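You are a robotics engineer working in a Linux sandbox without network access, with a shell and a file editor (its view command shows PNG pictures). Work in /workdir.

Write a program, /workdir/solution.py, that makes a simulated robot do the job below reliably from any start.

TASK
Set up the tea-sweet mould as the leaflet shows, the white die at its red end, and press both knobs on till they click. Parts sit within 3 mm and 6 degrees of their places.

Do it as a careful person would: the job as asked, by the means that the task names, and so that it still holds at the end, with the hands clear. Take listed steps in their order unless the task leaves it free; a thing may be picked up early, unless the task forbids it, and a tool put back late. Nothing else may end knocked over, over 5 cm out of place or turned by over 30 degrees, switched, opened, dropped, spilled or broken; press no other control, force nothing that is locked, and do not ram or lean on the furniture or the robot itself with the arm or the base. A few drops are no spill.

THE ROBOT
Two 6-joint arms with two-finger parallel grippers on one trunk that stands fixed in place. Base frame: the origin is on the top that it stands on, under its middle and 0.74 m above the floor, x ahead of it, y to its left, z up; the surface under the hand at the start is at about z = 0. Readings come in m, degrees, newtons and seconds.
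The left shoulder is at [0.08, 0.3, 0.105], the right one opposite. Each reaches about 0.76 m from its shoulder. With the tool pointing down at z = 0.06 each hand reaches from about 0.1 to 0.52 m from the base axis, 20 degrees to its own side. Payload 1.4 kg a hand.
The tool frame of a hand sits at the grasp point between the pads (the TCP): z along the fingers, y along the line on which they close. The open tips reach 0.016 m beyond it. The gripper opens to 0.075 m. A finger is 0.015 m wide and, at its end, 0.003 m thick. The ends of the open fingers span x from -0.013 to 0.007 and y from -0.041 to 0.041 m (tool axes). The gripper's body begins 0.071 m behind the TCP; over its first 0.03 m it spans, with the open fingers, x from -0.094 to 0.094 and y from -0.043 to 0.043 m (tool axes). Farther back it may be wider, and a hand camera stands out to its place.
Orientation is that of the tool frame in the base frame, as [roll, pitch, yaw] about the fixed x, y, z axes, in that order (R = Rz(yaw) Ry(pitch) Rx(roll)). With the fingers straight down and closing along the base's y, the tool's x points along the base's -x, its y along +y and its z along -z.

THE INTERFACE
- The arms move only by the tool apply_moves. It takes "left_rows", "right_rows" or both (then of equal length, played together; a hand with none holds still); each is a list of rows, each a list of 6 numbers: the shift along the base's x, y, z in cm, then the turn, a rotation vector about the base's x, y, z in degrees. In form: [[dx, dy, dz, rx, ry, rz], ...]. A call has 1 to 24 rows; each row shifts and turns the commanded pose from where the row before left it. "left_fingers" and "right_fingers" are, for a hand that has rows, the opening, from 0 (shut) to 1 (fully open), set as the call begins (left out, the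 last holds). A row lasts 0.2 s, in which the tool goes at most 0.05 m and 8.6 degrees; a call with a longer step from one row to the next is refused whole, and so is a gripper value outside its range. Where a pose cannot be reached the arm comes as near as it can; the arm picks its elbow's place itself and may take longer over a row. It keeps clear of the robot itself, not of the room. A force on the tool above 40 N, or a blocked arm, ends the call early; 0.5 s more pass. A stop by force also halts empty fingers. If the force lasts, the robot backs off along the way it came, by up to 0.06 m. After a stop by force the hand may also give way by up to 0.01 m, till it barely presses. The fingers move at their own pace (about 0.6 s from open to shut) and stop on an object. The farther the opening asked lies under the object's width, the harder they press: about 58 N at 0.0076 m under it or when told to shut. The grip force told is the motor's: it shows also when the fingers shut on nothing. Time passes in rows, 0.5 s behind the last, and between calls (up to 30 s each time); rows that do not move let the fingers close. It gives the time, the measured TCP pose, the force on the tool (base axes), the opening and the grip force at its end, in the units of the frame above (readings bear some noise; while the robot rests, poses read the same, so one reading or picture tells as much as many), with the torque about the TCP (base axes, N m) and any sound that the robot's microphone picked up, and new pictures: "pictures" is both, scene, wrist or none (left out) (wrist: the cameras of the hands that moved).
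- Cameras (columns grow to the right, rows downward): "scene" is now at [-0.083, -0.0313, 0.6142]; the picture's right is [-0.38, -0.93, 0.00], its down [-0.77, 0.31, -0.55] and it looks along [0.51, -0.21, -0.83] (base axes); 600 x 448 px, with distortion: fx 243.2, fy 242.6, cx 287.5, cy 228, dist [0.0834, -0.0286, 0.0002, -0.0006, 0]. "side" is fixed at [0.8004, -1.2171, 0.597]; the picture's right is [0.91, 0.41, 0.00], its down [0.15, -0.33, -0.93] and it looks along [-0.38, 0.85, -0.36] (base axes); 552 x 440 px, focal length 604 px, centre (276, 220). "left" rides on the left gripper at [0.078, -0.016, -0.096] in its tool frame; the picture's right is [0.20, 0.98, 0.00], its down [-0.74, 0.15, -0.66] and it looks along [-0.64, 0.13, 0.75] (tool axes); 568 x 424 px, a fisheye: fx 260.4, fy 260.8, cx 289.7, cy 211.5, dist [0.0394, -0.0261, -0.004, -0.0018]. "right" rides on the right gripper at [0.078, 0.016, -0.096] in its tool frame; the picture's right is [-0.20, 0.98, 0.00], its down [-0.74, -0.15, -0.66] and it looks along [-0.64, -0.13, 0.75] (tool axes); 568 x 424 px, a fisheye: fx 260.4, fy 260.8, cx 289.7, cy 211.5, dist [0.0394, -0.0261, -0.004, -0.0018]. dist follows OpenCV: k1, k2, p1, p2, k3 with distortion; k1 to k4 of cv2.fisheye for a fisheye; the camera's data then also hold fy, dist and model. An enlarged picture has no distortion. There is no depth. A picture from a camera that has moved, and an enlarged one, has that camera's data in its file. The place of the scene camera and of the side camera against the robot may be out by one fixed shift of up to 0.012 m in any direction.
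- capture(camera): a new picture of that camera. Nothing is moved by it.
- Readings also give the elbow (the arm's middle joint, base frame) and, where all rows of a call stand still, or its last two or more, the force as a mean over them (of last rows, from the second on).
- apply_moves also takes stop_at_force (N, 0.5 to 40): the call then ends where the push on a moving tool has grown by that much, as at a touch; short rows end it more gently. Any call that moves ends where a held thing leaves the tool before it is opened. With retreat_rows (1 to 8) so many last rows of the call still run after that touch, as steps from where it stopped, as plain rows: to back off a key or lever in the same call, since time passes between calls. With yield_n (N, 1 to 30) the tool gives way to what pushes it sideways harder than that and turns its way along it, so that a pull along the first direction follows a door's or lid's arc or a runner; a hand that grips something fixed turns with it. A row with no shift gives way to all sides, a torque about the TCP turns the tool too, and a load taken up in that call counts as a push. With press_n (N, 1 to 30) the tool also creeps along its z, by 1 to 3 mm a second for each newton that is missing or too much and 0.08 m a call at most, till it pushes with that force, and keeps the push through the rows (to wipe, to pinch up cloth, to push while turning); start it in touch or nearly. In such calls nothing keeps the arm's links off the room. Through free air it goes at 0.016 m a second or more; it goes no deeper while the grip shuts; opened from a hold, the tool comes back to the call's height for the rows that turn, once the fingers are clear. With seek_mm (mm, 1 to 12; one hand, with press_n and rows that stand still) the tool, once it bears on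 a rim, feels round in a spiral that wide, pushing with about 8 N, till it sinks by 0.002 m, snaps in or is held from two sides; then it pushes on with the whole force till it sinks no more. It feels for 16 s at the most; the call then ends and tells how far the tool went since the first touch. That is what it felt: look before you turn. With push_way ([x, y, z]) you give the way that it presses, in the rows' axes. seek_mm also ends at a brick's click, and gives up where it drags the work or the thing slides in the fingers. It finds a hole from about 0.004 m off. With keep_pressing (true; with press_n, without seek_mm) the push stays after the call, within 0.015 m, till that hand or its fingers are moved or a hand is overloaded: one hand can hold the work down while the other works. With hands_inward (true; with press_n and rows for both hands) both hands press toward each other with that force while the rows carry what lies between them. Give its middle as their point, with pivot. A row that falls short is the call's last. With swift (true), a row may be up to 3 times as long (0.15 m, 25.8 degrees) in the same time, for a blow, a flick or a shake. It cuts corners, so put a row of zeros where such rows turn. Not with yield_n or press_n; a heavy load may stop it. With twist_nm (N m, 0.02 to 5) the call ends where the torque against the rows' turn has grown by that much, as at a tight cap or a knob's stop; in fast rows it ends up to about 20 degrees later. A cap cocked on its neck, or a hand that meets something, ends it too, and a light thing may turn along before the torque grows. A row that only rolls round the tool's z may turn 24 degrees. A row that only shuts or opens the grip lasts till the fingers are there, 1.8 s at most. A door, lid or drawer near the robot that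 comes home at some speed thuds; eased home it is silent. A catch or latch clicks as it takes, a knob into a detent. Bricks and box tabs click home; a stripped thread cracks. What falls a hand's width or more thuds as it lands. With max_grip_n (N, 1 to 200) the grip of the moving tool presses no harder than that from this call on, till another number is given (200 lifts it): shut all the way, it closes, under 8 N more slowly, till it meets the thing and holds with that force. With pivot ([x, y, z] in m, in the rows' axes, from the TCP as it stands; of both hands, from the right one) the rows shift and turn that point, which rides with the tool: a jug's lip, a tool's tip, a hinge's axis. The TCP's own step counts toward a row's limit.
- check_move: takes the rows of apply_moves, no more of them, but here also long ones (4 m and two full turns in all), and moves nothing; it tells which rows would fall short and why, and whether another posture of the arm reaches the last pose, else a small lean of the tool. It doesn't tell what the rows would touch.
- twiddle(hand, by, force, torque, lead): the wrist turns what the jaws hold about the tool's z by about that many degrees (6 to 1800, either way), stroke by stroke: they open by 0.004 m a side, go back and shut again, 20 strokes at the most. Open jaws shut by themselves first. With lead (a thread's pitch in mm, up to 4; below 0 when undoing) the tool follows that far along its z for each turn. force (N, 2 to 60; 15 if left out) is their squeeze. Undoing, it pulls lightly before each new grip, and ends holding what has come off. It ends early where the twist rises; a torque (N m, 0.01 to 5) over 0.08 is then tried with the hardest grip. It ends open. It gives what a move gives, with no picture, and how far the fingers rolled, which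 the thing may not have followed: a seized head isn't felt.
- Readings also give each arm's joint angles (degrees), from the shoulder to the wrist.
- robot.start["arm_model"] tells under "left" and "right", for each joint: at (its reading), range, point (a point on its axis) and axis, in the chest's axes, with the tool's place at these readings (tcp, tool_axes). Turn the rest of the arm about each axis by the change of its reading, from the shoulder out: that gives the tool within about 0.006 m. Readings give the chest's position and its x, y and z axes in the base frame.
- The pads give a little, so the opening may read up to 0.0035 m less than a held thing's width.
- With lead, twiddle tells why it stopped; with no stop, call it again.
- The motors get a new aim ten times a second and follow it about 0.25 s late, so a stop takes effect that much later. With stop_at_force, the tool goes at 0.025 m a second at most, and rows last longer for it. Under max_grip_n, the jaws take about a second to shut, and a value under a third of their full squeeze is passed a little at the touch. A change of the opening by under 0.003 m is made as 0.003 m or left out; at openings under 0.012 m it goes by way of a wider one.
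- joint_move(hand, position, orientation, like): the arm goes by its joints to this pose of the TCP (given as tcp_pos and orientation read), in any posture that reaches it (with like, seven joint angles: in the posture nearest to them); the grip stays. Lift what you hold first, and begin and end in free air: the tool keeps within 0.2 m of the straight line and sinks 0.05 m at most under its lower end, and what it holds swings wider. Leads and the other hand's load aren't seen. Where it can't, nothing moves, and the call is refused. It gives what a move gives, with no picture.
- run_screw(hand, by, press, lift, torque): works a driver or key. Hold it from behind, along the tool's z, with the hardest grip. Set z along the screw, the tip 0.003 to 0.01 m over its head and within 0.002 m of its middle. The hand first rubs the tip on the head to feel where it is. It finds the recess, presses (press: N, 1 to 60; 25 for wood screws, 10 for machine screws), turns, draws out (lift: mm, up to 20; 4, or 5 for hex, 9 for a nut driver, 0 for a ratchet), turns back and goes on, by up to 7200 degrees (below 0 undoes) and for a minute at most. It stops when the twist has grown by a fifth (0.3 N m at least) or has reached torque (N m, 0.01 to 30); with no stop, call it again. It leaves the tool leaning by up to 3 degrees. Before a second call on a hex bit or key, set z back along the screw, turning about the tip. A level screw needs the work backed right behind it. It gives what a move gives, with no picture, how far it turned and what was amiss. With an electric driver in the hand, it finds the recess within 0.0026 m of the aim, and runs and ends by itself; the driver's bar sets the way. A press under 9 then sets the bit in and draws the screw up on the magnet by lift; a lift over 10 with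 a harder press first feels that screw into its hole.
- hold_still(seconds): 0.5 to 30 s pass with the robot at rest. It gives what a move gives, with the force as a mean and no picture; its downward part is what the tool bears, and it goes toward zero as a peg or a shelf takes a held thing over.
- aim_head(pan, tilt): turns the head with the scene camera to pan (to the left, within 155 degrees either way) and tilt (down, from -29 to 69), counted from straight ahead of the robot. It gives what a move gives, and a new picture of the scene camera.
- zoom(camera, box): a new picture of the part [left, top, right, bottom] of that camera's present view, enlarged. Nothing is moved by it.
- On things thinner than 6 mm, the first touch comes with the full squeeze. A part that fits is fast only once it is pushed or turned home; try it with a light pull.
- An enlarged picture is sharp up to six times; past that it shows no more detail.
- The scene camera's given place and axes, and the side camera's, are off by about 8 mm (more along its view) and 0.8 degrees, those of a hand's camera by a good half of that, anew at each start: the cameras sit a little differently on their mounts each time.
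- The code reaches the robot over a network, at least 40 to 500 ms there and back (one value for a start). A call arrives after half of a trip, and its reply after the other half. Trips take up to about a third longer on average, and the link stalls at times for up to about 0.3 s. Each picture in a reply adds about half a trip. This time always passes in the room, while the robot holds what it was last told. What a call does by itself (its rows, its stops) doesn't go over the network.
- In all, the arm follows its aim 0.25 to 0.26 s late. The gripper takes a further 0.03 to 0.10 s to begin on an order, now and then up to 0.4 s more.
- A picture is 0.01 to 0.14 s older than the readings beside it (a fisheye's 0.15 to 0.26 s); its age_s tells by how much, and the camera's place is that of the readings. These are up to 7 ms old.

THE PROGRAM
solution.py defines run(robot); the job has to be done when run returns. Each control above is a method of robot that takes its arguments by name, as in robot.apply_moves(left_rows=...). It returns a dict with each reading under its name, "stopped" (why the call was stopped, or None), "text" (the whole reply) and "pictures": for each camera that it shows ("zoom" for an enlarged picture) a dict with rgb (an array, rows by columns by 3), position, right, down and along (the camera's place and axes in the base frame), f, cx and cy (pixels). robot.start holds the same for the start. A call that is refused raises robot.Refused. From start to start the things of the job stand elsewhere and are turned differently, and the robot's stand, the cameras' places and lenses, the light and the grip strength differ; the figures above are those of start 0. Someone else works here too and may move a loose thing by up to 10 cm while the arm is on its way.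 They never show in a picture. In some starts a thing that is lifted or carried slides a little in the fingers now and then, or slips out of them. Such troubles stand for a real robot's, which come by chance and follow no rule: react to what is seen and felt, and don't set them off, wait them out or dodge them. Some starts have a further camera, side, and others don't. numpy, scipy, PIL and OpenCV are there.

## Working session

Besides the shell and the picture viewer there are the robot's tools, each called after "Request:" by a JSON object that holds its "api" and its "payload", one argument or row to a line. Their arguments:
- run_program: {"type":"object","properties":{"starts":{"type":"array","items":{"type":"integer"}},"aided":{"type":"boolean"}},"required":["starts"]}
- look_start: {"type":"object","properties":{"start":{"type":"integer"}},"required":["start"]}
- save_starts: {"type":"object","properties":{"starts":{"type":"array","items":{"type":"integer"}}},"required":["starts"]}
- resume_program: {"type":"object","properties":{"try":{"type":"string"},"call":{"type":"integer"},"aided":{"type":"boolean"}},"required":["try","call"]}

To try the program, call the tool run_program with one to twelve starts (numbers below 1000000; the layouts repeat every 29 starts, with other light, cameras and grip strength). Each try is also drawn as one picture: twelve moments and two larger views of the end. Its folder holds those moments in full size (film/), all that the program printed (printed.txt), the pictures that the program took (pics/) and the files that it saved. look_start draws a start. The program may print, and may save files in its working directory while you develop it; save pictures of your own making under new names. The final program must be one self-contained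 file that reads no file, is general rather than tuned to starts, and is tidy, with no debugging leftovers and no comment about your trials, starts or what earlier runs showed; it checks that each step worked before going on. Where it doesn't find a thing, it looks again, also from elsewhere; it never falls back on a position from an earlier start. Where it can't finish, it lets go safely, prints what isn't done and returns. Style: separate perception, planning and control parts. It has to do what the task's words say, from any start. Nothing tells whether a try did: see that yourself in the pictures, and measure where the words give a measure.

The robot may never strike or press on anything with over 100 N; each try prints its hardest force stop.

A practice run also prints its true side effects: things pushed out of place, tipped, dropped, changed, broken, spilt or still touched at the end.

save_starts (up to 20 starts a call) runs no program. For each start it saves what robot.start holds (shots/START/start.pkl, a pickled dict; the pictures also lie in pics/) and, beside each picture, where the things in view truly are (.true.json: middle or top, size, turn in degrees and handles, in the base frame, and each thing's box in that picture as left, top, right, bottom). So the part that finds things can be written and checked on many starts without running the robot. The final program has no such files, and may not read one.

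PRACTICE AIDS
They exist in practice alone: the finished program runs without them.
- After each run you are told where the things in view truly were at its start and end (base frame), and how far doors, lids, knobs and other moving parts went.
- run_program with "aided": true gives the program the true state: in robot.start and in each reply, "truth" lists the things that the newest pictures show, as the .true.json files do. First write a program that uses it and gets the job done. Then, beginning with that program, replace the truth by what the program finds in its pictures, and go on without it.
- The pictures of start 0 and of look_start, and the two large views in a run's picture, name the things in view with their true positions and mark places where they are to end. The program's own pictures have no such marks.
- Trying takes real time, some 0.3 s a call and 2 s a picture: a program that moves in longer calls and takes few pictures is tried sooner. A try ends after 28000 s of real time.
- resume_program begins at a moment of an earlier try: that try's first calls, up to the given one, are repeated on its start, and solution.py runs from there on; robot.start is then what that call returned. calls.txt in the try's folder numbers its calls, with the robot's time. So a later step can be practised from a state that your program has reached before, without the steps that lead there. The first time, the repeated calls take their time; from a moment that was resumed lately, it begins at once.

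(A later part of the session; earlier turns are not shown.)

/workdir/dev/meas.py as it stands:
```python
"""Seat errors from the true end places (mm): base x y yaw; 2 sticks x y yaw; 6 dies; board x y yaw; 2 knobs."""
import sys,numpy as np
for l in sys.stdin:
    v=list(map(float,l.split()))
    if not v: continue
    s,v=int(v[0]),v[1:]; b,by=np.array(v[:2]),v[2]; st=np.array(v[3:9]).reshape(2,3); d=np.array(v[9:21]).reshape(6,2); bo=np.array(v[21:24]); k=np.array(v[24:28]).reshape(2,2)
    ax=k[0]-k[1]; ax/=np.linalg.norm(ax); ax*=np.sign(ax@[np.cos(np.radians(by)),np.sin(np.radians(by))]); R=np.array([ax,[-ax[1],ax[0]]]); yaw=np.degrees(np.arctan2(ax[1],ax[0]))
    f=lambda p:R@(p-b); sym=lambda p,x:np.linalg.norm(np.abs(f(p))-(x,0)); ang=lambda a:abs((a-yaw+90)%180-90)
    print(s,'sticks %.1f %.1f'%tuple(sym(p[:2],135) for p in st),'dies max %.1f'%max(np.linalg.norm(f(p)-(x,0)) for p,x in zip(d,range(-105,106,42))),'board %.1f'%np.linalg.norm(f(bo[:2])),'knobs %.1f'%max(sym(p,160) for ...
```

Request:
{"api": "run_program", "payload": {
  "starts": [410,380,386,395,398,403,382,370,371,372,373,375]
}}

```text
start 410: the program ran to its end; ended at 935 s after 397 calls; force stops 0; side effects: none; picture: runs/048_start410/film.png
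truly, at the start (base frame, m): sweet mould base middle [0.369, -0.166, 0.038], turned -45.0 degrees; rest stick middle [0.814, -0.297, 0.011], turned -153.0 degrees; rest stick middle [0.629, -0.346, 0.018], turned 45.0 degrees; white flower die middle [0.203, 0.034, 0.027], turned -44.0 degrees; yellow flower die middle [0.114, 0.033, 0.027], turned -44.0 degrees; green flower die middle [0.312, 0.098, 0.02], turned -143.0 degrees; pink flower die middle [0.16, -0.011, 0.027], turned -44.0 degrees; blue flower die middle [0.237, 0.102, 0.027], turned -11.0 degrees; black flower die middle [0.157, 0.078, 0.027], turned -44.0 degrees; six-hole board middle [0.479, -0.086, 0.01], turned -41.0 degrees; wooden knob middle [0.43, -0.376, 0.013], turned -143.0 degrees; wooden knob middle [0.539, -0.363, 0.02], turned -19.0 degrees; fittings tray middle [0.622, -0.354, 0.006], turned -45.0 degrees; tea-sweet mould leaflet middle [0.579, 0.073, 0.133], turned -45.0 degrees; die tray middle [0.18, 0.056, 0.006], turned -44.0 degrees
truly, at the end (base frame, m): sweet mould base middle [0.369, -0.166, 0.038], turned -45.0 degrees; rest stick middle [0.464, -0.262, 0.033], turned -45.0 degrees; rest stick middle [0.275, -0.07, 0.033], turned 134.0 degrees; white flower die middle [0.296, -0.091, 0.036], turned -14.0 degrees; yellow flower die middle [0.326, -0.121, 0.036], turned -134.0 degrees; green flower die middle [0.355, -0.151, 0.036], turned 156.0 degrees; pink flower die middle [0.384, -0.181, 0.036], turned -134.0 degrees; blue flower die middle [0.414, -0.211, 0.036], turned -87.0 degrees; black flower die middle [0.443, -0.241, 0.036], turned -149.0 degrees; six-hole board middle [0.37, -0.166, 0.054], turned -45.0 degrees; wooden knob middle [0.257, -0.052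, 0.078], turned -83.0 degrees; wooden knob middle [0.482, -0.279, 0.078], turned -34.0 degrees
The mould is set up.

start 380: the program ran to its end; ended at 893 s after 404 calls; force stops 0; side effects: none; picture: runs/048_start380/film.png
truly, at the start (base frame, m): sweet mould base middle [0.358, -0.185, 0.038], turned -44.0 degrees; rest stick middle [0.628, -0.193, 0.011], turned -136.0 degrees; rest stick middle [0.618, -0.349, 0.018], turned 42.0 degrees; white flower die middle [0.221, 0.048, 0.027], turned -45.0 degrees; yellow flower die middle [0.132, 0.049, 0.027], turned -45.0 degrees; green flower die middle [0.372, 0.056, 0.02], turned -142.0 degrees; pink flower die middle [0.177, 0.004, 0.027], turned -45.0 degrees; blue flower die middle [0.339, 0.141, 0.02], turned 132.0 degrees; black flower die middle [0.175, 0.093, 0.027], turned -45.0 degrees; six-hole board middle [0.444, -0.12, 0.01], turned -50.0 degrees; wooden knob middle [0.358, -0.487, 0.013], turned -152.0 degrees; wooden knob middle [0.591, -0.416, 0.02], turned -48.0 degrees; fittings tray middle [0.611, -0.356, 0.006], turned -48.0 degrees; tea-sweet mould leaflet middle [0.597, 0.05, 0.133], turned -43.0 degrees; die tray middle [0.198, 0.071, 0.006], turned -45.0 degrees
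truly, at the end (base frame, m): sweet mould base middle [0.358, -0.185, 0.038], turned -44.0 degrees; rest stick middle [0.262, -0.092, 0.033], turned -44.0 degrees; rest stick middle [0.456, -0.279, 0.033], turned 136.0 degrees; white flower die middle [0.283, -0.112, 0.036], turned -119.0 degrees; yellow flower die middle [0.313, -0.142, 0.036], turned -134.0 degrees; green flower die middle [0.343, -0.17, 0.036], turned 159.0 degrees; pink flower die middle [0.374, -0.2, 0.036], turned -104.0 degrees; blue flower die middle [0.404, -0.229, 0.036], turned 73.0 degrees; black flower die middle [0.434, -0.258, 0.036], turned -164.0 degrees; six-hole board middle [0.359, -0.185, 0.054], turned -44.0 degrees; wooden knob middle [0.243, -0.074, 0.078], turned -74.0 degrees; wooden knob middle [0.474, -0.296, 0.078], turned -62.0 degrees
The mould is set up.

start 386: the program ran to its end; ended at 1000 s after 424 calls; force stops 0; side effects: none; picture: runs/048_start386/film.png
truly, at the start (base frame, m): sweet mould base middle [0.381, -0.18, 0.038], turned -49.0 degrees; rest stick middle [0.671, -0.309, 0.018], turned 42.0 degrees; rest stick middle [0.63, -0.346, 0.018], turned 42.0 degrees; white flower die middle [0.22, 0.043, 0.027], turned -46.0 degrees; yellow flower die middle [0.131, 0.046, 0.027], turned -46.0 degrees; green flower die middle [0.264, 0.086, 0.027], turned -46.0 degrees; pink flower die middle [0.175, 0.0, 0.027], turned -46.0 degrees; blue flower die middle [0.433, 0.199, 0.02], turned -180.0 degrees; black flower die middle [0.175, 0.089, 0.027], turned -46.0 degrees; six-hole board middle [0.467, -0.101, 0.01], turned -48.0 degrees; wooden knob middle [0.394, -0.435, 0.013], turned 117.0 degrees; wooden knob middle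 [0.604, -0.413, 0.02], turned -48.0 degrees; fittings tray middle [0.623, -0.353, 0.006], turned -48.0 degrees; die tray middle [0.197, 0.066, 0.006], turned -46.0 degrees; tea-sweet mould leaflet middle [0.618, 0.011, 0.133], turned -46.0 degrees
truly, at the end (base frame, m): sweet mould base middle [0.381, -0.18, 0.038], turned -49.0 degrees; rest stick middle [0.47, -0.282, 0.033], turned 131.0 degrees; rest stick middle [0.293, -0.079, 0.033], turned 131.0 degrees; white flower die middle [0.313, -0.1, 0.036], turned -111.0 degrees; yellow flower die middle [0.34, -0.132, 0.036], turned -141.0 degrees; green flower die middle [0.367, -0.164, 0.036], turned -111.0 degrees; pink flower die middle [0.395, -0.196, 0.036], turned -126.0 degrees; blue flower die middle [0.423, -0.227, 0.036], turned 35.0 degrees; black flower die middle [0.45, -0.26, 0.036], turned -156.0 degrees; six-hole board middle [0.381, -0.18, 0.054], turned -49.0 degrees; wooden knob middle [0.277, -0.059, 0.078], turned 172.0 degrees; wooden knob middle [0.486, -0.301, 0.078], turned -36.0 degrees
The mould is set up.

start 395: the program ran to its end; ended at 868 s after 393 calls; force stops 0; side effects: none; picture: runs/048_start395/film.png
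truly, at the start (base frame, m): sweet mould base middle [0.365, -0.161, 0.038], turned -44.0 degrees; rest stick middle [0.761, -0.271, 0.011], turned 63.0 degrees; rest stick middle [0.62, -0.36, 0.018], turned 45.0 degrees; white flower die middle [0.221, 0.048, 0.027], turned -45.0 degrees; yellow flower die middle [0.132, 0.049, 0.027], turned -45.0 degrees; green flower die middle [0.304, 0.228, 0.02], turned -143.0 degrees; pink flower die middle [0.177, 0.004, 0.027], turned -45.0 degrees; blue flower die middle [0.221, 0.16, 0.027], turned 94.0 degrees; black flower die middle [0.175, 0.093, 0.027], turned -45.0 degrees; six-hole board middle [0.453, -0.118, 0.01], turned -46.0 degrees; wooden knob middle [0.33, -0.454, 0.013], turned -49.0 degrees; wooden knob middle [0.596, -0.428, 0.02], turned -45.0 degrees; fittings tray middle [0.613, -0.367, 0.006], turned -45.0 degrees; die tray middle [0.198, 0.071, 0.006], turned -45.0 degrees; tea-sweet mould leaflet middle [0.586, 0.034, 0.133], turned -47.0 degrees
truly, at the end (base frame, m): sweet mould base middle [0.365, -0.161, 0.038], turned -44.0 degrees; rest stick middle [0.462, -0.255, 0.033], turned 136.0 degrees; rest stick middle [0.267, -0.068, 0.033], turned 136.0 degrees; white flower die middle [0.289, -0.088, 0.036], turned -119.0 degrees; yellow flower die middle [0.319, -0.118, 0.036], turned -134.0 degrees; green flower die middle [0.349, -0.146, 0.036], turned 173.0 degrees; pink flower die middle [0.38, -0.176, 0.036], turned -120.0 degrees; blue flower die middle [0.41, -0.205, 0.036], turned 5.0 degrees; black flower die middle [0.44, -0.235, 0.036], turned -165.0 degrees; six-hole board middle [0.364, -0.162, 0.054], turned -44.0 degrees; wooden knob middle [0.25, -0.05, 0.078], turned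 28.0 degrees; wooden knob middle [0.479, -0.273, 0.078], turned -29.0 degrees
The mould is set up.

start 398: the program ran to its end; ended at 886 s after 398 calls; force stops 0; side effects: none; picture: runs/048_start398/film.png
truly, at the start (base frame, m): sweet mould base middle [0.387, -0.165, 0.038], turned -45.0 degrees; rest stick middle [0.668, -0.308, 0.018], turned 45.0 degrees; rest stick middle [0.629, -0.346, 0.018], turned 45.0 degrees; white flower die middle [0.208, 0.037, 0.027], turned -37.0 degrees; yellow flower die middle [0.119, 0.026, 0.027], turned -37.0 degrees; green flower die middle [0.344, 0.209, 0.02], turned 139.0 degrees; pink flower die middle [0.171, -0.012, 0.027], turned -37.0 degrees; blue flower die middle [0.221, 0.21, 0.02], turned -159.0 degrees; black flower die middle [0.157, 0.076, 0.027], turned -37.0 degrees; six-hole board middle [0.465, -0.1, 0.01], turned -48.0 degrees; wooden knob middle [0.367, -0.403, 0.013], turned -23.0 degrees; wooden knob middle [0.606, -0.415, 0.02], turned -45.0 degrees; fittings tray middle [0.622, -0.354, 0.006], turned -45.0 degrees; tea-sweet mould leaflet middle [0.593, 0.051, 0.133], turned -46.0 degrees; die tray middle [0.182, 0.057, 0.006], turned -37.0 degrees
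truly, at the end (base frame, m): sweet mould base middle [0.387, -0.165, 0.038], turned -45.0 degrees; rest stick middle [0.483, -0.261, 0.033], turned 135.0 degrees; rest stick middle [0.291, -0.071, 0.033], turned 135.0 degrees; white flower die middle [0.313, -0.091, 0.036], turned -128.0 degrees; yellow flower die middle [0.343, -0.12, 0.036], turned -98.0 degrees; green flower die middle [0.373, -0.151, 0.036], turned 108.0 degrees; pink flower die middle [0.402, -0.181, 0.036], turned -97.0 degrees; blue flower die middle [0.432, -0.21, 0.036], turned 94.0 degrees; black flower die middle [0.463, -0.239, 0.036], turned -143.0 degrees; six-hole board middle [0.388, -0.165, 0.054], turned -45.0 degrees; wooden knob middle [0.274, -0.053, 0.078], turned 36.0 degrees; wooden knob middle [0.501, -0.278, 0.078], turned -30.0 degrees
The mould is set up.

start 403: the program ran to its end; ended at 995 s after 428 calls; force stops 0; side effects: none; picture: runs/048_start403/film.png
truly, at the start (base frame, m): sweet mould base middle [0.371, -0.171, 0.038], turned -49.0 degrees; rest stick middle [0.625, -0.19, 0.011], turned -137.0 degrees; rest stick middle [0.629, -0.346, 0.018], turned 45.0 degrees; white flower die middle [0.203, 0.042, 0.027], turned -52.0 degrees; yellow flower die middle [0.114, 0.054, 0.027], turned -52.0 degrees; green flower die middle [0.34, 0.191, 0.02], turned 134.0 degrees; pink flower die middle [0.154, 0.004, 0.027], turned -52.0 degrees; blue flower die middle [0.212, 0.131, 0.027], turned -52.0 degrees; black flower die middle [0.163, 0.092, 0.027], turned -52.0 degrees; six-hole board middle [0.444, -0.096, 0.01], turned -43.0 degrees; wooden knob middle [0.296, -0.424, 0.013], turned -2.0 degrees; wooden knob middle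 [0.606, -0.415, 0.02], turned -45.0 degrees; fittings tray middle [0.622, -0.354, 0.006], turned -45.0 degrees; tea-sweet mould leaflet middle [0.583, 0.039, 0.133], turned -43.0 degrees; die tray middle [0.183, 0.067, 0.006], turned -52.0 degrees
truly, at the end (base frame, m): sweet mould base middle [0.371, -0.171, 0.038], turned -49.0 degrees; rest stick middle [0.283, -0.069, 0.033], turned -49.0 degrees; rest stick middle [0.46, -0.272, 0.033], turned 131.0 degrees; white flower die middle [0.302, -0.091, 0.036], turned -132.0 degrees; yellow flower die middle [0.33, -0.123, 0.036], turned -131.0 degrees; green flower die middle [0.358, -0.155, 0.036], turned 101.0 degrees; pink flower die middle [0.385, -0.186, 0.036], turned -130.0 degrees; blue flower die middle [0.413, -0.217, 0.036], turned -131.0 degrees; black flower die middle [0.441, -0.249, 0.036], turned -175.0 degrees; six-hole board middle [0.371, -0.17, 0.054], turned -49.0 degrees; wooden knob middle [0.266, -0.05, 0.078], turned 85.0 degrees; wooden knob middle [0.477, -0.291, 0.078], turned -33.0 degrees
Trouble: the right arm was stopped: stopped in row 5 (right hand): the held thing left the tool; the commanded pose is now the measured one
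Trouble: the right arm was stopped: stopped in row 6 (right hand): the held thing left the tool; the commanded pose is now the measured one
The mould is set up.

start 382: the program ran to its end; ended at 917 s after 411 calls; force stops 0; side effects: none; picture: runs/048_start382/film.png
truly, at the start (base frame, m): sweet mould base middle [0.277, -0.092, 0.038], turned -90.0 degrees; rest stick middle [0.486, -0.339, 0.011], turned 87.0 degrees; rest stick middle [0.313, -0.379, 0.018], turned 0.0 degrees; white flower die middle [0.359, 0.178, 0.027], turned -87.0 degrees; yellow flower die middle [0.294, 0.239, 0.027], turned -87.0 degrees; green flower die middle [0.421, 0.181, 0.027], turned -87.0 degrees; pink flower die middle [0.163, 0.092, 0.02], turned 110.0 degrees; blue flower die middle [0.418, 0.245, 0.027], turned -87.0 degrees; black flower die middle [0.356, 0.242, 0.027], turned -87.0 degrees; six-hole board middle [0.387, -0.07, 0.01], turned -87.0 degrees; wooden knob middle [0.234, -0.318, 0.02], turned 37.0 degrees; wooden knob middle [0.249, -0.411, 0.02], turned -90.0 degrees; die tray middle [0.358, 0.21, 0.006], turned -87.0 degrees; fittings tray middle [0.303, -0.379, 0.006], turned -90.0 degrees; tea-sweet mould leaflet middle [0.592, -0.08, 0.133], turned -86.0 degrees
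truly, at the end (base frame, m): sweet mould base middle [0.277, -0.092, 0.038], turned -90.0 degrees; rest stick middle [0.278, -0.228, 0.033], turned -90.0 degrees; rest stick middle [0.277, 0.042, 0.033], turned 90.0 degrees; white flower die middle [0.277, 0.012, 0.036], turned -162.0 degrees; yellow flower die middle [0.277, -0.03, 0.036], turned -146.0 degrees; green flower die middle [0.276, -0.071, 0.036], turned -102.0 degrees; pink flower die middle [0.277, -0.113, 0.036], turned 111.0 degrees; blue flower die middle [0.276, -0.155, 0.036], turned -147.0 degrees; black flower die middle [0.278, -0.198, 0.036], turned -148.0 degrees; six-hole board middle [0.276, -0.093, 0.054], turned -90.0 degrees; wooden knob middle [0.276, 0.068, 0.078], turned 36.0 degrees; wooden knob middle [0.277, -0.252, 0.078], turned -44.0 degrees; fittings tray middle [0.303, -0.379, 0.006], turned -90.0 degrees; die tray middle [0.358, 0.21, 0.006], turned -87.0 degrees
The mould is set up.

start 370: the program ran to its end; ended at 905 s after 407 calls; force stops 0; side effects: none; picture: runs/048_start370/film.png
truly, at the start (base frame, m): sweet mould base middle [0.298, -0.122, 0.038], turned -89.0 degrees; rest stick middle [0.385, -0.436, 0.018], turned 1.0 degrees; rest stick middle [0.33, -0.437, 0.018], turned 1.0 degrees; white flower die middle [0.34, 0.128, 0.027], turned -90.0 degrees; yellow flower die middle [0.278, 0.192, 0.027], turned -90.0 degrees; green flower die middle [0.402, 0.128, 0.027], turned -90.0 degrees; pink flower die middle [0.08, 0.042, 0.02], turned 81.0 degrees; blue flower die middle [0.402, 0.192, 0.027], turned -90.0 degrees; black flower die middle [0.34, 0.192, 0.027], turned -90.0 degrees; six-hole board middle [0.413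, -0.119, 0.01], turned -91.0 degrees; wooden knob middle [0.245, -0.386, 0.02], turned 150.0 degrees; wooden knob middle [0.265, -0.47, 0.02], turned -89.0 degrees; fittings tray middle [0.32, -0.437, 0.006], turned -89.0 degrees; die tray middle [0.34, 0.16, 0.006], turned -90.0 degrees
truly, at the end (base frame, m): sweet mould base middle [0.298, -0.122, 0.038], turned -89.0 degrees; rest stick middle [0.299, -0.258, 0.033], turned 91.0 degrees; rest stick middle [0.295, 0.013, 0.033], turned 91.0 degrees; white flower die middle [0.297, -0.017, 0.036], turned -135.0 degrees; yellow flower die middle [0.298, -0.059, 0.036], turned -154.0 degrees; green flower die middle [0.297, -0.101, 0.036], turned -91.0 degrees; pink flower die middle [0.299, -0.143, 0.036], turned 97.0 degrees; blue flower die middle [0.299, -0.186, 0.036], turned -135.0 degrees; black flower die middle [0.299, -0.227, 0.036], turned -59.0 degrees; six-hole board middle [0.298, -0.122, 0.054], turned -89.0 degrees; wooden knob middle [0.295, 0.038, 0.078], turned -91.0 degrees; wooden knob middle [0.301, -0.282, 0.078], turned -44.0 degrees; fittings tray middle [0.32, -0.437, 0.006], turned -89.0 degrees
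The mould is set up.

start 371: the program ran to its end; ended at 778 s after 356 calls; force stops 0; side effects: none; picture: runs/048_start371/film.png
truly, at the start (base frame, m): sweet mould base middle [0.284, -0.191, 0.038], turned -91.0 degrees; rest stick middle [0.395, -0.498, 0.018], turned -2.0 degrees; rest stick middle [0.34, -0.496, 0.018], turned -2.0 degrees; white flower die middle [0.312, 0.073, 0.027], turned -93.0 degrees; yellow flower die middle [0.253, 0.14, 0.027], turned -93.0 degrees; green flower die middle [0.456, -0.056, 0.02], turned -93.0 degrees; pink flower die middle [0.25, 0.076, 0.027], turned -93.0 degrees; blue flower die middle [0.536, 0.104, 0.02], turned -167.0 degrees; black flower die middle [0.315, 0.137, 0.027], turned -93.0 degrees; six-hole board middle [0.389, -0.216, 0.01], turned -90.0 degrees; wooden knob middle [0.276, -0.462, 0.02], turned -92.0 degrees; wooden knob middle [0.574, -0.484, 0.013], turned 57.0 degrees; fittings tray middle [0.33, -0.496, 0.006], turned -92.0 degrees; die tray middle [0.314, 0.105, 0.006], turned -93.0 degrees; wooden press screw middle [0.228, -0.455, -0.316], turned 0.0 degrees
truly, at the end (base frame, m): sweet mould base middle [0.284, -0.191, 0.038], turned -91.0 degrees; rest stick middle [0.281, -0.325, 0.033], turned 89.0 degrees; rest stick middle [0.287, -0.056, 0.033], turned 88.0 degrees; white flower die middle [0.286, -0.085, 0.036], turned -64.0 degrees; yellow flower die middle [0.286, -0.128, 0.036], turned -79.0 degrees; green flower die middle [0.284, -0.17, 0.036], turned -49.0 degrees; pink flower die middle [0.283, -0.211, 0.036], turned -79.0 degrees; blue flower die middle [0.282, -0.254, 0.036], turned 162.0 degrees; black flower die middle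 [0.281, -0.296, 0.036], turned -79.0 degrees; six-hole board middle [0.283, -0.191, 0.054], turned -91.0 degrees; wooden knob middle [0.287, -0.031, 0.078], turned -3.0 degrees; wooden knob middle [0.28, -0.351, 0.078], turned 42.0 degrees; fittings tray middle [0.33, -0.496, 0.006], turned -92.0 degrees
truly, parts that move: brown mailer right inner wall turns from 90 (shut) to 0 (open) degrees: 0 at the start, 0 to 0 on the way, 0 at the end; brown mailer right outer wall turns from 90 (shut) to 0 (open) degrees: -0 at the start, -0 to -0 on the way, -0 at the end; brown mailer front wall turns from 90 (shut) to 0 (open) degrees: 0 at the start, 0 to 0 on the way, 0 at the end; brown mailer right front ear turns from 90 (shut) to 0 (open) degrees: -0 at the start, -0 to -0 on the way, -0 at the end
The mould is set up.

start 372: the program ran to its end; ended at 796 s after 360 calls; force stops 0; side effects: none; picture: runs/048_start372/film.png
truly, at the start (base frame, m): sweet mould base middle [0.285, -0.152, 0.038], turned -89.0 degrees; rest stick middle [0.405, -0.44, 0.018], turned 0.0 degrees; rest stick middle [0.35, -0.44, 0.018], turned 0.0 degrees; white flower die middle [0.33, 0.13, 0.027], turned -93.0 degrees; yellow flower die middle [0.272, 0.198, 0.027], turned -93.0 degrees; green flower die middle [0.527, 0.183, 0.02], turned -43.0 degrees; pink flower die middle [0.268, 0.134, 0.027], turned -93.0 degrees; blue flower die middle [0.484, 0.264, 0.02], turned 18.0 degrees; black flower die middle [0.334, 0.194, 0.027], turned -93.0 degrees; six-hole board middle [0.406, -0.131, 0.01], turned -81.0 degrees; wooden knob middle [0.257, -0.387, 0.02], turned 158.0 degrees; wooden knob middle [0.285, -0.472, 0.02], turned -90.0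 degrees; fittings tray middle [0.34, -0.44, 0.006], turned -90.0 degrees; die tray middle [0.332, 0.162, 0.006], turned -93.0 degrees
truly, at the end (base frame, m): sweet mould base middle [0.285, -0.152, 0.038], turned -89.0 degrees; rest stick middle [0.287, -0.287, 0.033], turned 91.0 degrees; rest stick middle [0.284, -0.017, 0.033], turned 90.0 degrees; white flower die middle [0.284, -0.047, 0.036], turned -123.0 degrees; yellow flower die middle [0.284, -0.088, 0.036], turned -138.0 degrees; green flower die middle [0.285, -0.131, 0.036], turned -88.0 degrees; pink flower die middle [0.286, -0.173, 0.036], turned -93.0 degrees; blue flower die middle [0.287, -0.215, 0.036], turned -57.0 degrees; black flower die middle [0.287, -0.257, 0.036], turned -79.0 degrees; six-hole board middle [0.286, -0.152, 0.054], turned -89.0 degrees; wooden knob middle [0.283, 0.008, 0.078], turned -84.0 degrees; wooden knob middle [0.287, -0.312, 0.078], turned -43.0 degrees; fittings tray middle [0.34, -0.44, 0.006], turned -89.0 degrees; die tray middle [0.332, 0.162, 0.006], turned -93.0 degrees
The mould is set up.

start 373: the program ran to its end; ended at 817 s after 367 calls; force stops 0; side effects: none; picture: runs/048_start373/film.png
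truly, at the start (base frame, m): sweet mould base middle [0.281, -0.144, 0.038], turned -94.0 degrees; rest stick middle [0.405, -0.44, 0.018], turned 0.0 degrees; rest stick middle [0.35, -0.44, 0.018], turned 0.0 degrees; white flower die middle [0.34, 0.128, 0.027], turned -90.0 degrees; yellow flower die middle [0.278, 0.192, 0.027], turned -90.0 degrees; green flower die middle [0.531, 0.139, 0.02], turned 149.0 degrees; pink flower die middle [0.278, 0.128, 0.027], turned -90.0 degrees; blue flower die middle [0.479, 0.193, 0.02], turned -26.0 degrees; black flower die middle [0.34, 0.192, 0.027], turned -90.0 degrees; six-hole board middle [0.393, -0.157, 0.01], turned -85.0 degrees; wooden knob middle [0.178, -0.31, 0.013], turned 130.0 degrees; wooden knob middle [0.285, -0.472, 0.02], turned -90.0 degrees; die tray middle [0.34, 0.16, 0.006], turned -90.0 degrees; fittings tray middle [0.34, -0.44, 0.006], turned -90.0 degrees; tea-sweet mould leaflet middle [0.582, -0.156, 0.133], turned -83.0 degrees
truly, at the end (base frame, m): sweet mould base middle [0.281, -0.144, 0.038], turned -94.0 degrees; rest stick middle [0.273, -0.279, 0.033], turned 87.0 degrees; rest stick middle [0.289, -0.009, 0.033], turned 86.0 degrees; white flower die middle [0.289, -0.039, 0.036], turned -124.0 degrees; yellow flower die middle [0.285, -0.081, 0.036], turned -154.0 degrees; green flower die middle [0.283, -0.123, 0.036], turned 85.0 degrees; pink flower die middle [0.28, -0.165, 0.036], turned -94.0 degrees; blue flower die middle [0.278, -0.207, 0.036], turned -60.0 degrees; black flower die middle [0.275, -0.249, 0.036], turned -79.0 degrees; six-hole board middle [0.281, -0.144, 0.054], turned -94.0 degrees; wooden knob middle [0.291, 0.016, 0.078], turned 156.0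 degrees; wooden knob middle [0.271, -0.304, 0.078], turned -49.0 degrees; fittings tray middle [0.34, -0.44, 0.006], turned -90.0 degrees
truly, parts that move: brown mailer right front ear turns from 90 (shut) to 0 (open) degrees: -0 at the start, -0 to -0 on the way, -0 at the end; brown mailer front wall turns from 90 (shut) to 0 (open) degrees: 0 at the start, 0 to 0 on the way, 0 at the end
The mould is set up.

start 375: the program ran to its end; ended at 875 s after 364 calls; force stops 0; side effects: none; picture: runs/048_start375/film.png
truly, at the start (base frame, m): sweet mould base middle [0.275, -0.144, 0.038], turned -89.0 degrees; rest stick middle [0.408, -0.446, 0.018], turned -4.0 degrees; rest stick middle [0.353, -0.443, 0.018], turned -4.0 degrees; white flower die middle [0.34, 0.128, 0.027], turned -90.0 degrees; yellow flower die middle [0.278, 0.192, 0.027], turned -90.0 degrees; green flower die middle [0.559, 0.081, 0.02], turned -53.0 degrees; pink flower die middle [0.278, 0.128, 0.027], turned -90.0 degrees; blue flower die middle [0.402, 0.192, 0.027], turned -90.0 degrees; black flower die middle [0.34, 0.192, 0.027], turned -90.0 degrees; six-hole board middle [0.39, -0.117, 0.01], turned -81.0 degrees; wooden knob middle [0.281, -0.385, 0.02], turned -68.0 degrees; wooden knob middle [0.286, -0.47, 0.02], turned -94.0 degrees; die tray middle [0.34, 0.16, 0.006], turned -90.0 degrees; fittings tray middle [0.343, -0.442, 0.006], turned -94.0 degrees; tea-sweet mould leaflet middle [0.578, -0.165, 0.133], turned -90.0 degrees; short end board middle [0.305, -0.275, -0.318], turned -90.0 degrees
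truly, at the end (base frame, m): sweet mould base middle [0.275, -0.144, 0.038], turned -89.0 degrees; rest stick middle [0.277, -0.279, 0.033], turned 91.0 degrees; rest stick middle [0.272, -0.008, 0.033], turned 90.0 degrees; white flower die middle [0.273, -0.038, 0.036], turned -120.0 degrees; yellow flower die middle [0.274, -0.081, 0.036], turned -105.0 degrees; green flower die middle [0.274, -0.123, 0.036], turned -53.0 degrees; pink flower die middle [0.275, -0.165, 0.036], turned -89.0 degrees; blue flower die middle [0.275, -0.207, 0.036], turned -149.0 degrees; black flower die middle [0.276, -0.249, 0.036], turned -75.0 degrees; six-hole board middle [0.274, -0.144, 0.054], turned -89.0 degrees; wooden knob middle [0.273, 0.016, 0.078], turned 37.0 degrees; wooden knob middle [0.276, -0.304, 0.078], turned -63.0 degrees; fittings tray middle [0.343, -0.442, 0.006], turned -94.0 degrees
truly, parts that move: brown mailer right inner wall turns from 90 (shut) to 0 (open) degrees: 0 at the start, 0 to 0 on the way, 0 at the end; brown mailer right outer wall turns from 90 (shut) to 0 (open) degrees: -0 at the start, -0 to -0 on the way, -0 at the end; brown mailer front wall turns from 90 (shut) to 0 (open) degrees: 0 at the start, 0 to 0 on the way, 0 at the end; brown mailer right front ear turns from 90 (shut) to 0 (open) degrees: -0 at the start, -0 to -0 on the way, -0 at the end
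The mould is set up.
```

```bash
cd /workdir; cp solution.py solution_final_048.py; python dev/meas.py <<'E'
410 369 -166 -45 464 -262 -45 275 -70 134 296 -91 326 -121 355 -151 384 -181 414 -211 443 -241 370 -166 -45 257 -52 482 -279
380 358 -185 -44 262 -92 -44 456 -279 136 283 -112 313 -142 343 -170 374 -200 404 -229 434 -258 359 -185 -44 243 -74 474 -296
386 381 -180 -49 470 -282 131 293 -79 131 313 -100 340 -132 367 -164 395 -196 423 -227 450 -260 381 -180 -49 277 -59 486 -301
395 365 -161 -44 462 -255 136 267 -68 136 289 -88 319 -118 349 -146 380 -176 410 -205 440 -235 364 -162 -44 250 -50 479 -273
398 387 -165 -45 483 -261 135 291 -71 135 313 -91 343 -120 373 -151 402 -181 432 -210 463 -239 388 -165 -45 274 -53 501 -278
403 371 -171 -49 283 -69 -49 460 -272 131 302 -91 330 -123 358 -155 385 -186 413 -217 441 -249 371 -170 -49 266 -50 477 -291
382 277 -92 -90 278 -228 -90 277 42 90 277 12 277 -30 276 -71 277 -113 276 -155 278 -198 276 -93 -90 276 68 277 -252
370 298 -122 -89 299 -258 91 295 13 91 297 -17 298 -59 297 -101 299 -143 299 -186 299 -227 298 -122 -89 295 38 301 -282
371 284 -191 -91 281 -325 89 287 -56 88 286 -85 286 -128 284 -170 283 -211 282 -254 281 -296 283 -191 -91 287 -31 280 -351
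372 285 -152 -89 287 -287 91 284 -17 90 284 -47 284 -88 285 -131 286 -173 287 -215 287 -257 286 -152 -89 283 8 287 -312
373 281 -144 -94 273 -279 87 289 -9 86 289 -39 285 -81 283 -123 280 -165 278 -207 275 -249 281 -144 -94 291 16 271 -304
375 275 -144 -89 277 -279 91 272 -8 90 273 -38 274 -81 274 -123 275 -165 275 -207 276 -249 274 -144 -89 273 16 276 -304
E
python dev/leaf.py 048; cat dev/leaf.py
```

```text
410 sticks 0.1 1.0 dies max 1.4 board 1.0 knobs 0.7 turn max 0.7 axis vs base 0.3
380 sticks 1.4 0.8 dies max 1.0 board 1.0 knobs 0.7 turn max 0.1 axis vs base 0.1
386 sticks 0.8 1.2 dies max 1.1 board 0.0 knobs 0.6 turn max 0.2 axis vs base 0.2
395 sticks 0.3 1.7 dies max 1.3 board 1.4 knobs 0.7 turn max 0.2 axis vs base 0.2
398 sticks 1.0 1.0 dies max 1.4 board 1.0 knobs 0.9 turn max 0.3 axis vs base 0.3
403 sticks 1.0 0.6 dies max 1.5 board 1.0 knobs 0.7 turn max 0.2 axis vs base 0.2
382 sticks 1.2 1.1 dies max 1.2 board 1.4 knobs 0.5 turn max 0.2 axis vs base 0.2
370 sticks 1.8 0.5 dies max 1.2 board 0.0 knobs 0.0 turn max 0.1 axis vs base 0.1
371 sticks 1.0 0.1 dies max 1.1 board 1.0 knobs 0.5 turn max 0.7 axis vs base 0.3
372 sticks 0.3 0.7 dies max 1.2 board 1.0 knobs 0.0 turn max 0.7 axis vs base 0.3
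373 sticks 0.5 0.5 dies max 1.5 board 0.0 knobs 0.3 turn max 0.6 axis vs base 0.4
375 sticks 0.7 2.0 dies max 1.4 board 1.0 knobs 0.5 turn max 0.5 axis vs base 0.5
048 12 tries; moved: 
"""How far the leaflet moved in tries, from the first head picture after aiming and the film's last frame: python dev/leaf.py 041 044"""
exec(open('/workdir/dev/env.py').read())
import json,os,io,contextlib
def meta(p): return {k:np.array(v) if isinstance(v,list) else v for k,v in json.load(open(p[:-3]+'json')).items()}
for n in sys.argv[1:]:
  out=[]
  for d in sorted(glob.glob(f'runs/{n}_*')):
    S=sorted([p for p in glob.glob(d+'/pics/*scene.png') if '/000_' not in p],key=lambda p:int(os.path.basename(p).split('_')[0]))
    film=sorted(glob.glob(d+'/film/*.png')); m=meta(S[-1]); first=[p for p in S if np.allclose(meta(p)['along'],m['along'],atol=2e-3)][0]
    a,b=cv2.imread(first),cv2.imread(film[-1])
    k=min(640/a.shape[1],400/a.shape[0]); W,H=round(a.shape[1]*k),round(a.shape[0]*k); b=cv2.resize(b[(400-H)//2:(400-H)//2+H,(640-W)//2:(640-W)//2+W],a.shape[1::-1],interpolation=cv2.INTER_CUBIC)
    with contextlib.redirect_stdout(io.StringIO()):
        v=View(dict(m,rgb=a[...,::-1].copy())); v.balance(); e=Eyes(None,World(leaflet_steps())); e.find_table(v)
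        hits=[T for _,T in search(LEAFLET,v,e.on_table,0.)[:3]]
        T=fit_leaflet(v,[H@flat_pose(x,0,0,y*DEG) for H in hits for x in(-.06,0,.06) for y in (-12,0,12)])
    s=int(d.split('start')[1]); A,B=(cv2.GaussianBlur(cv2.cvtColor(i,cv2.COLOR_BGR2GRAY),(0,0),1.) for i in (a,b)); o=[]
    for x in (-.12,.12):
        p=apply(T,(x,.09,.16)); c=v.project(p).round().astype(int); k=np.linalg.norm(p-v.eye)/m['f']*1e3
        B2=cv2.copyMakeBorder(B,60,60,60,60,0); R=cv2.matchTemplate(B2[c[1]:c[1]+120,c[0]:c[0]+120],A[c[1]-20:c[1]+20,c[0]-20:c[0]+20],cv2.TM_CCOEFF_NORMED)
        o.append((np.linalg.norm(np.array(np.unravel_index(R.argmax(),R.shape))-40)*k,R.max()))
    if max(x for x,_ in o)>4: out.append(f'{s}(L{s%29}) '+'/'.join(f'{x:.0f}({q:.1f})' for x,q in o))
  print(n,len(glob.glob(f'runs/{n}_*')),'tries; moved:',', '.join(out),flush=True)
```

View /workdir/runs/048_start410/film.png

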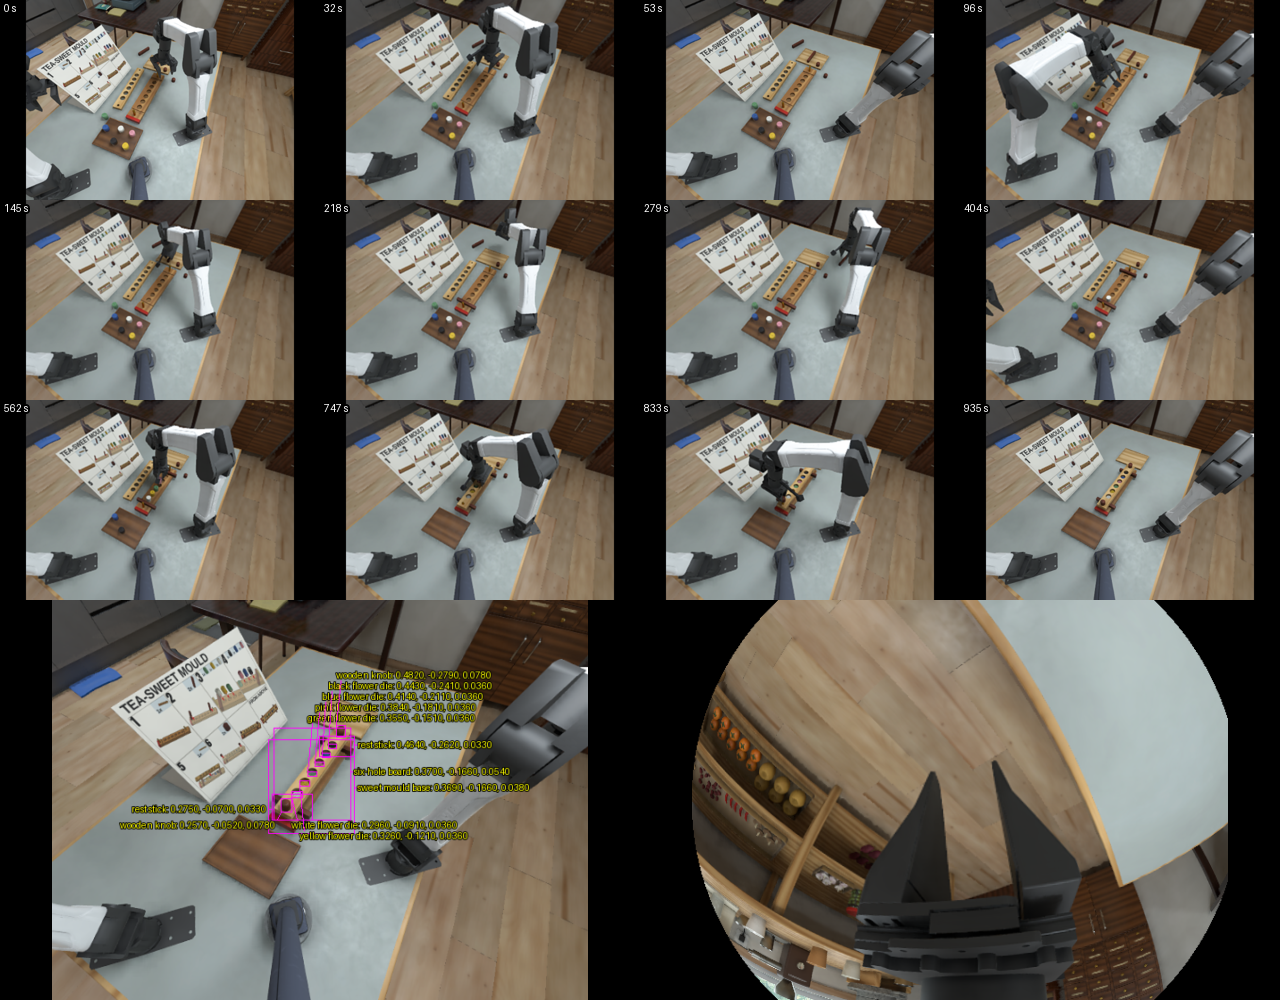

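View /workdir/runs/048_start403/film.png

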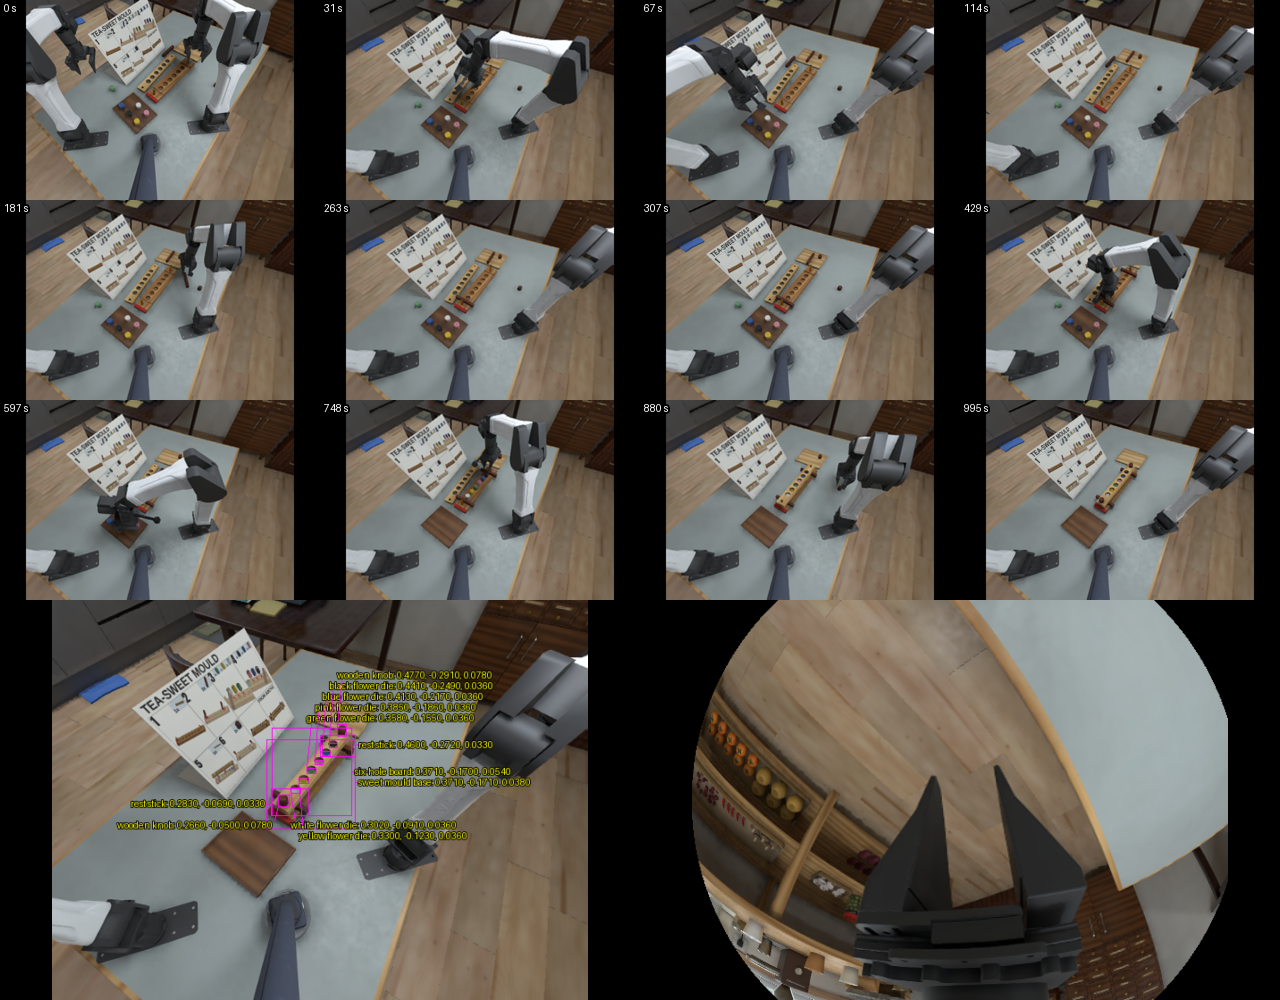

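```bash
cd /workdir; grep -n -i -B3 -A6 "left the tool\|thud" runs/048_start403/calls.txt | cut -c1-200 | head -60; grep -il "thud" runs/048_*/*.txt; head -5 runs/048_start403/calls.txt | cut -c1-200
```

```text
1 1.7 s joint_move
2 3.5 s joint_move
3 4.9 s aim_head
4 5.3 s capture
5 13.9 s apply_moves
```

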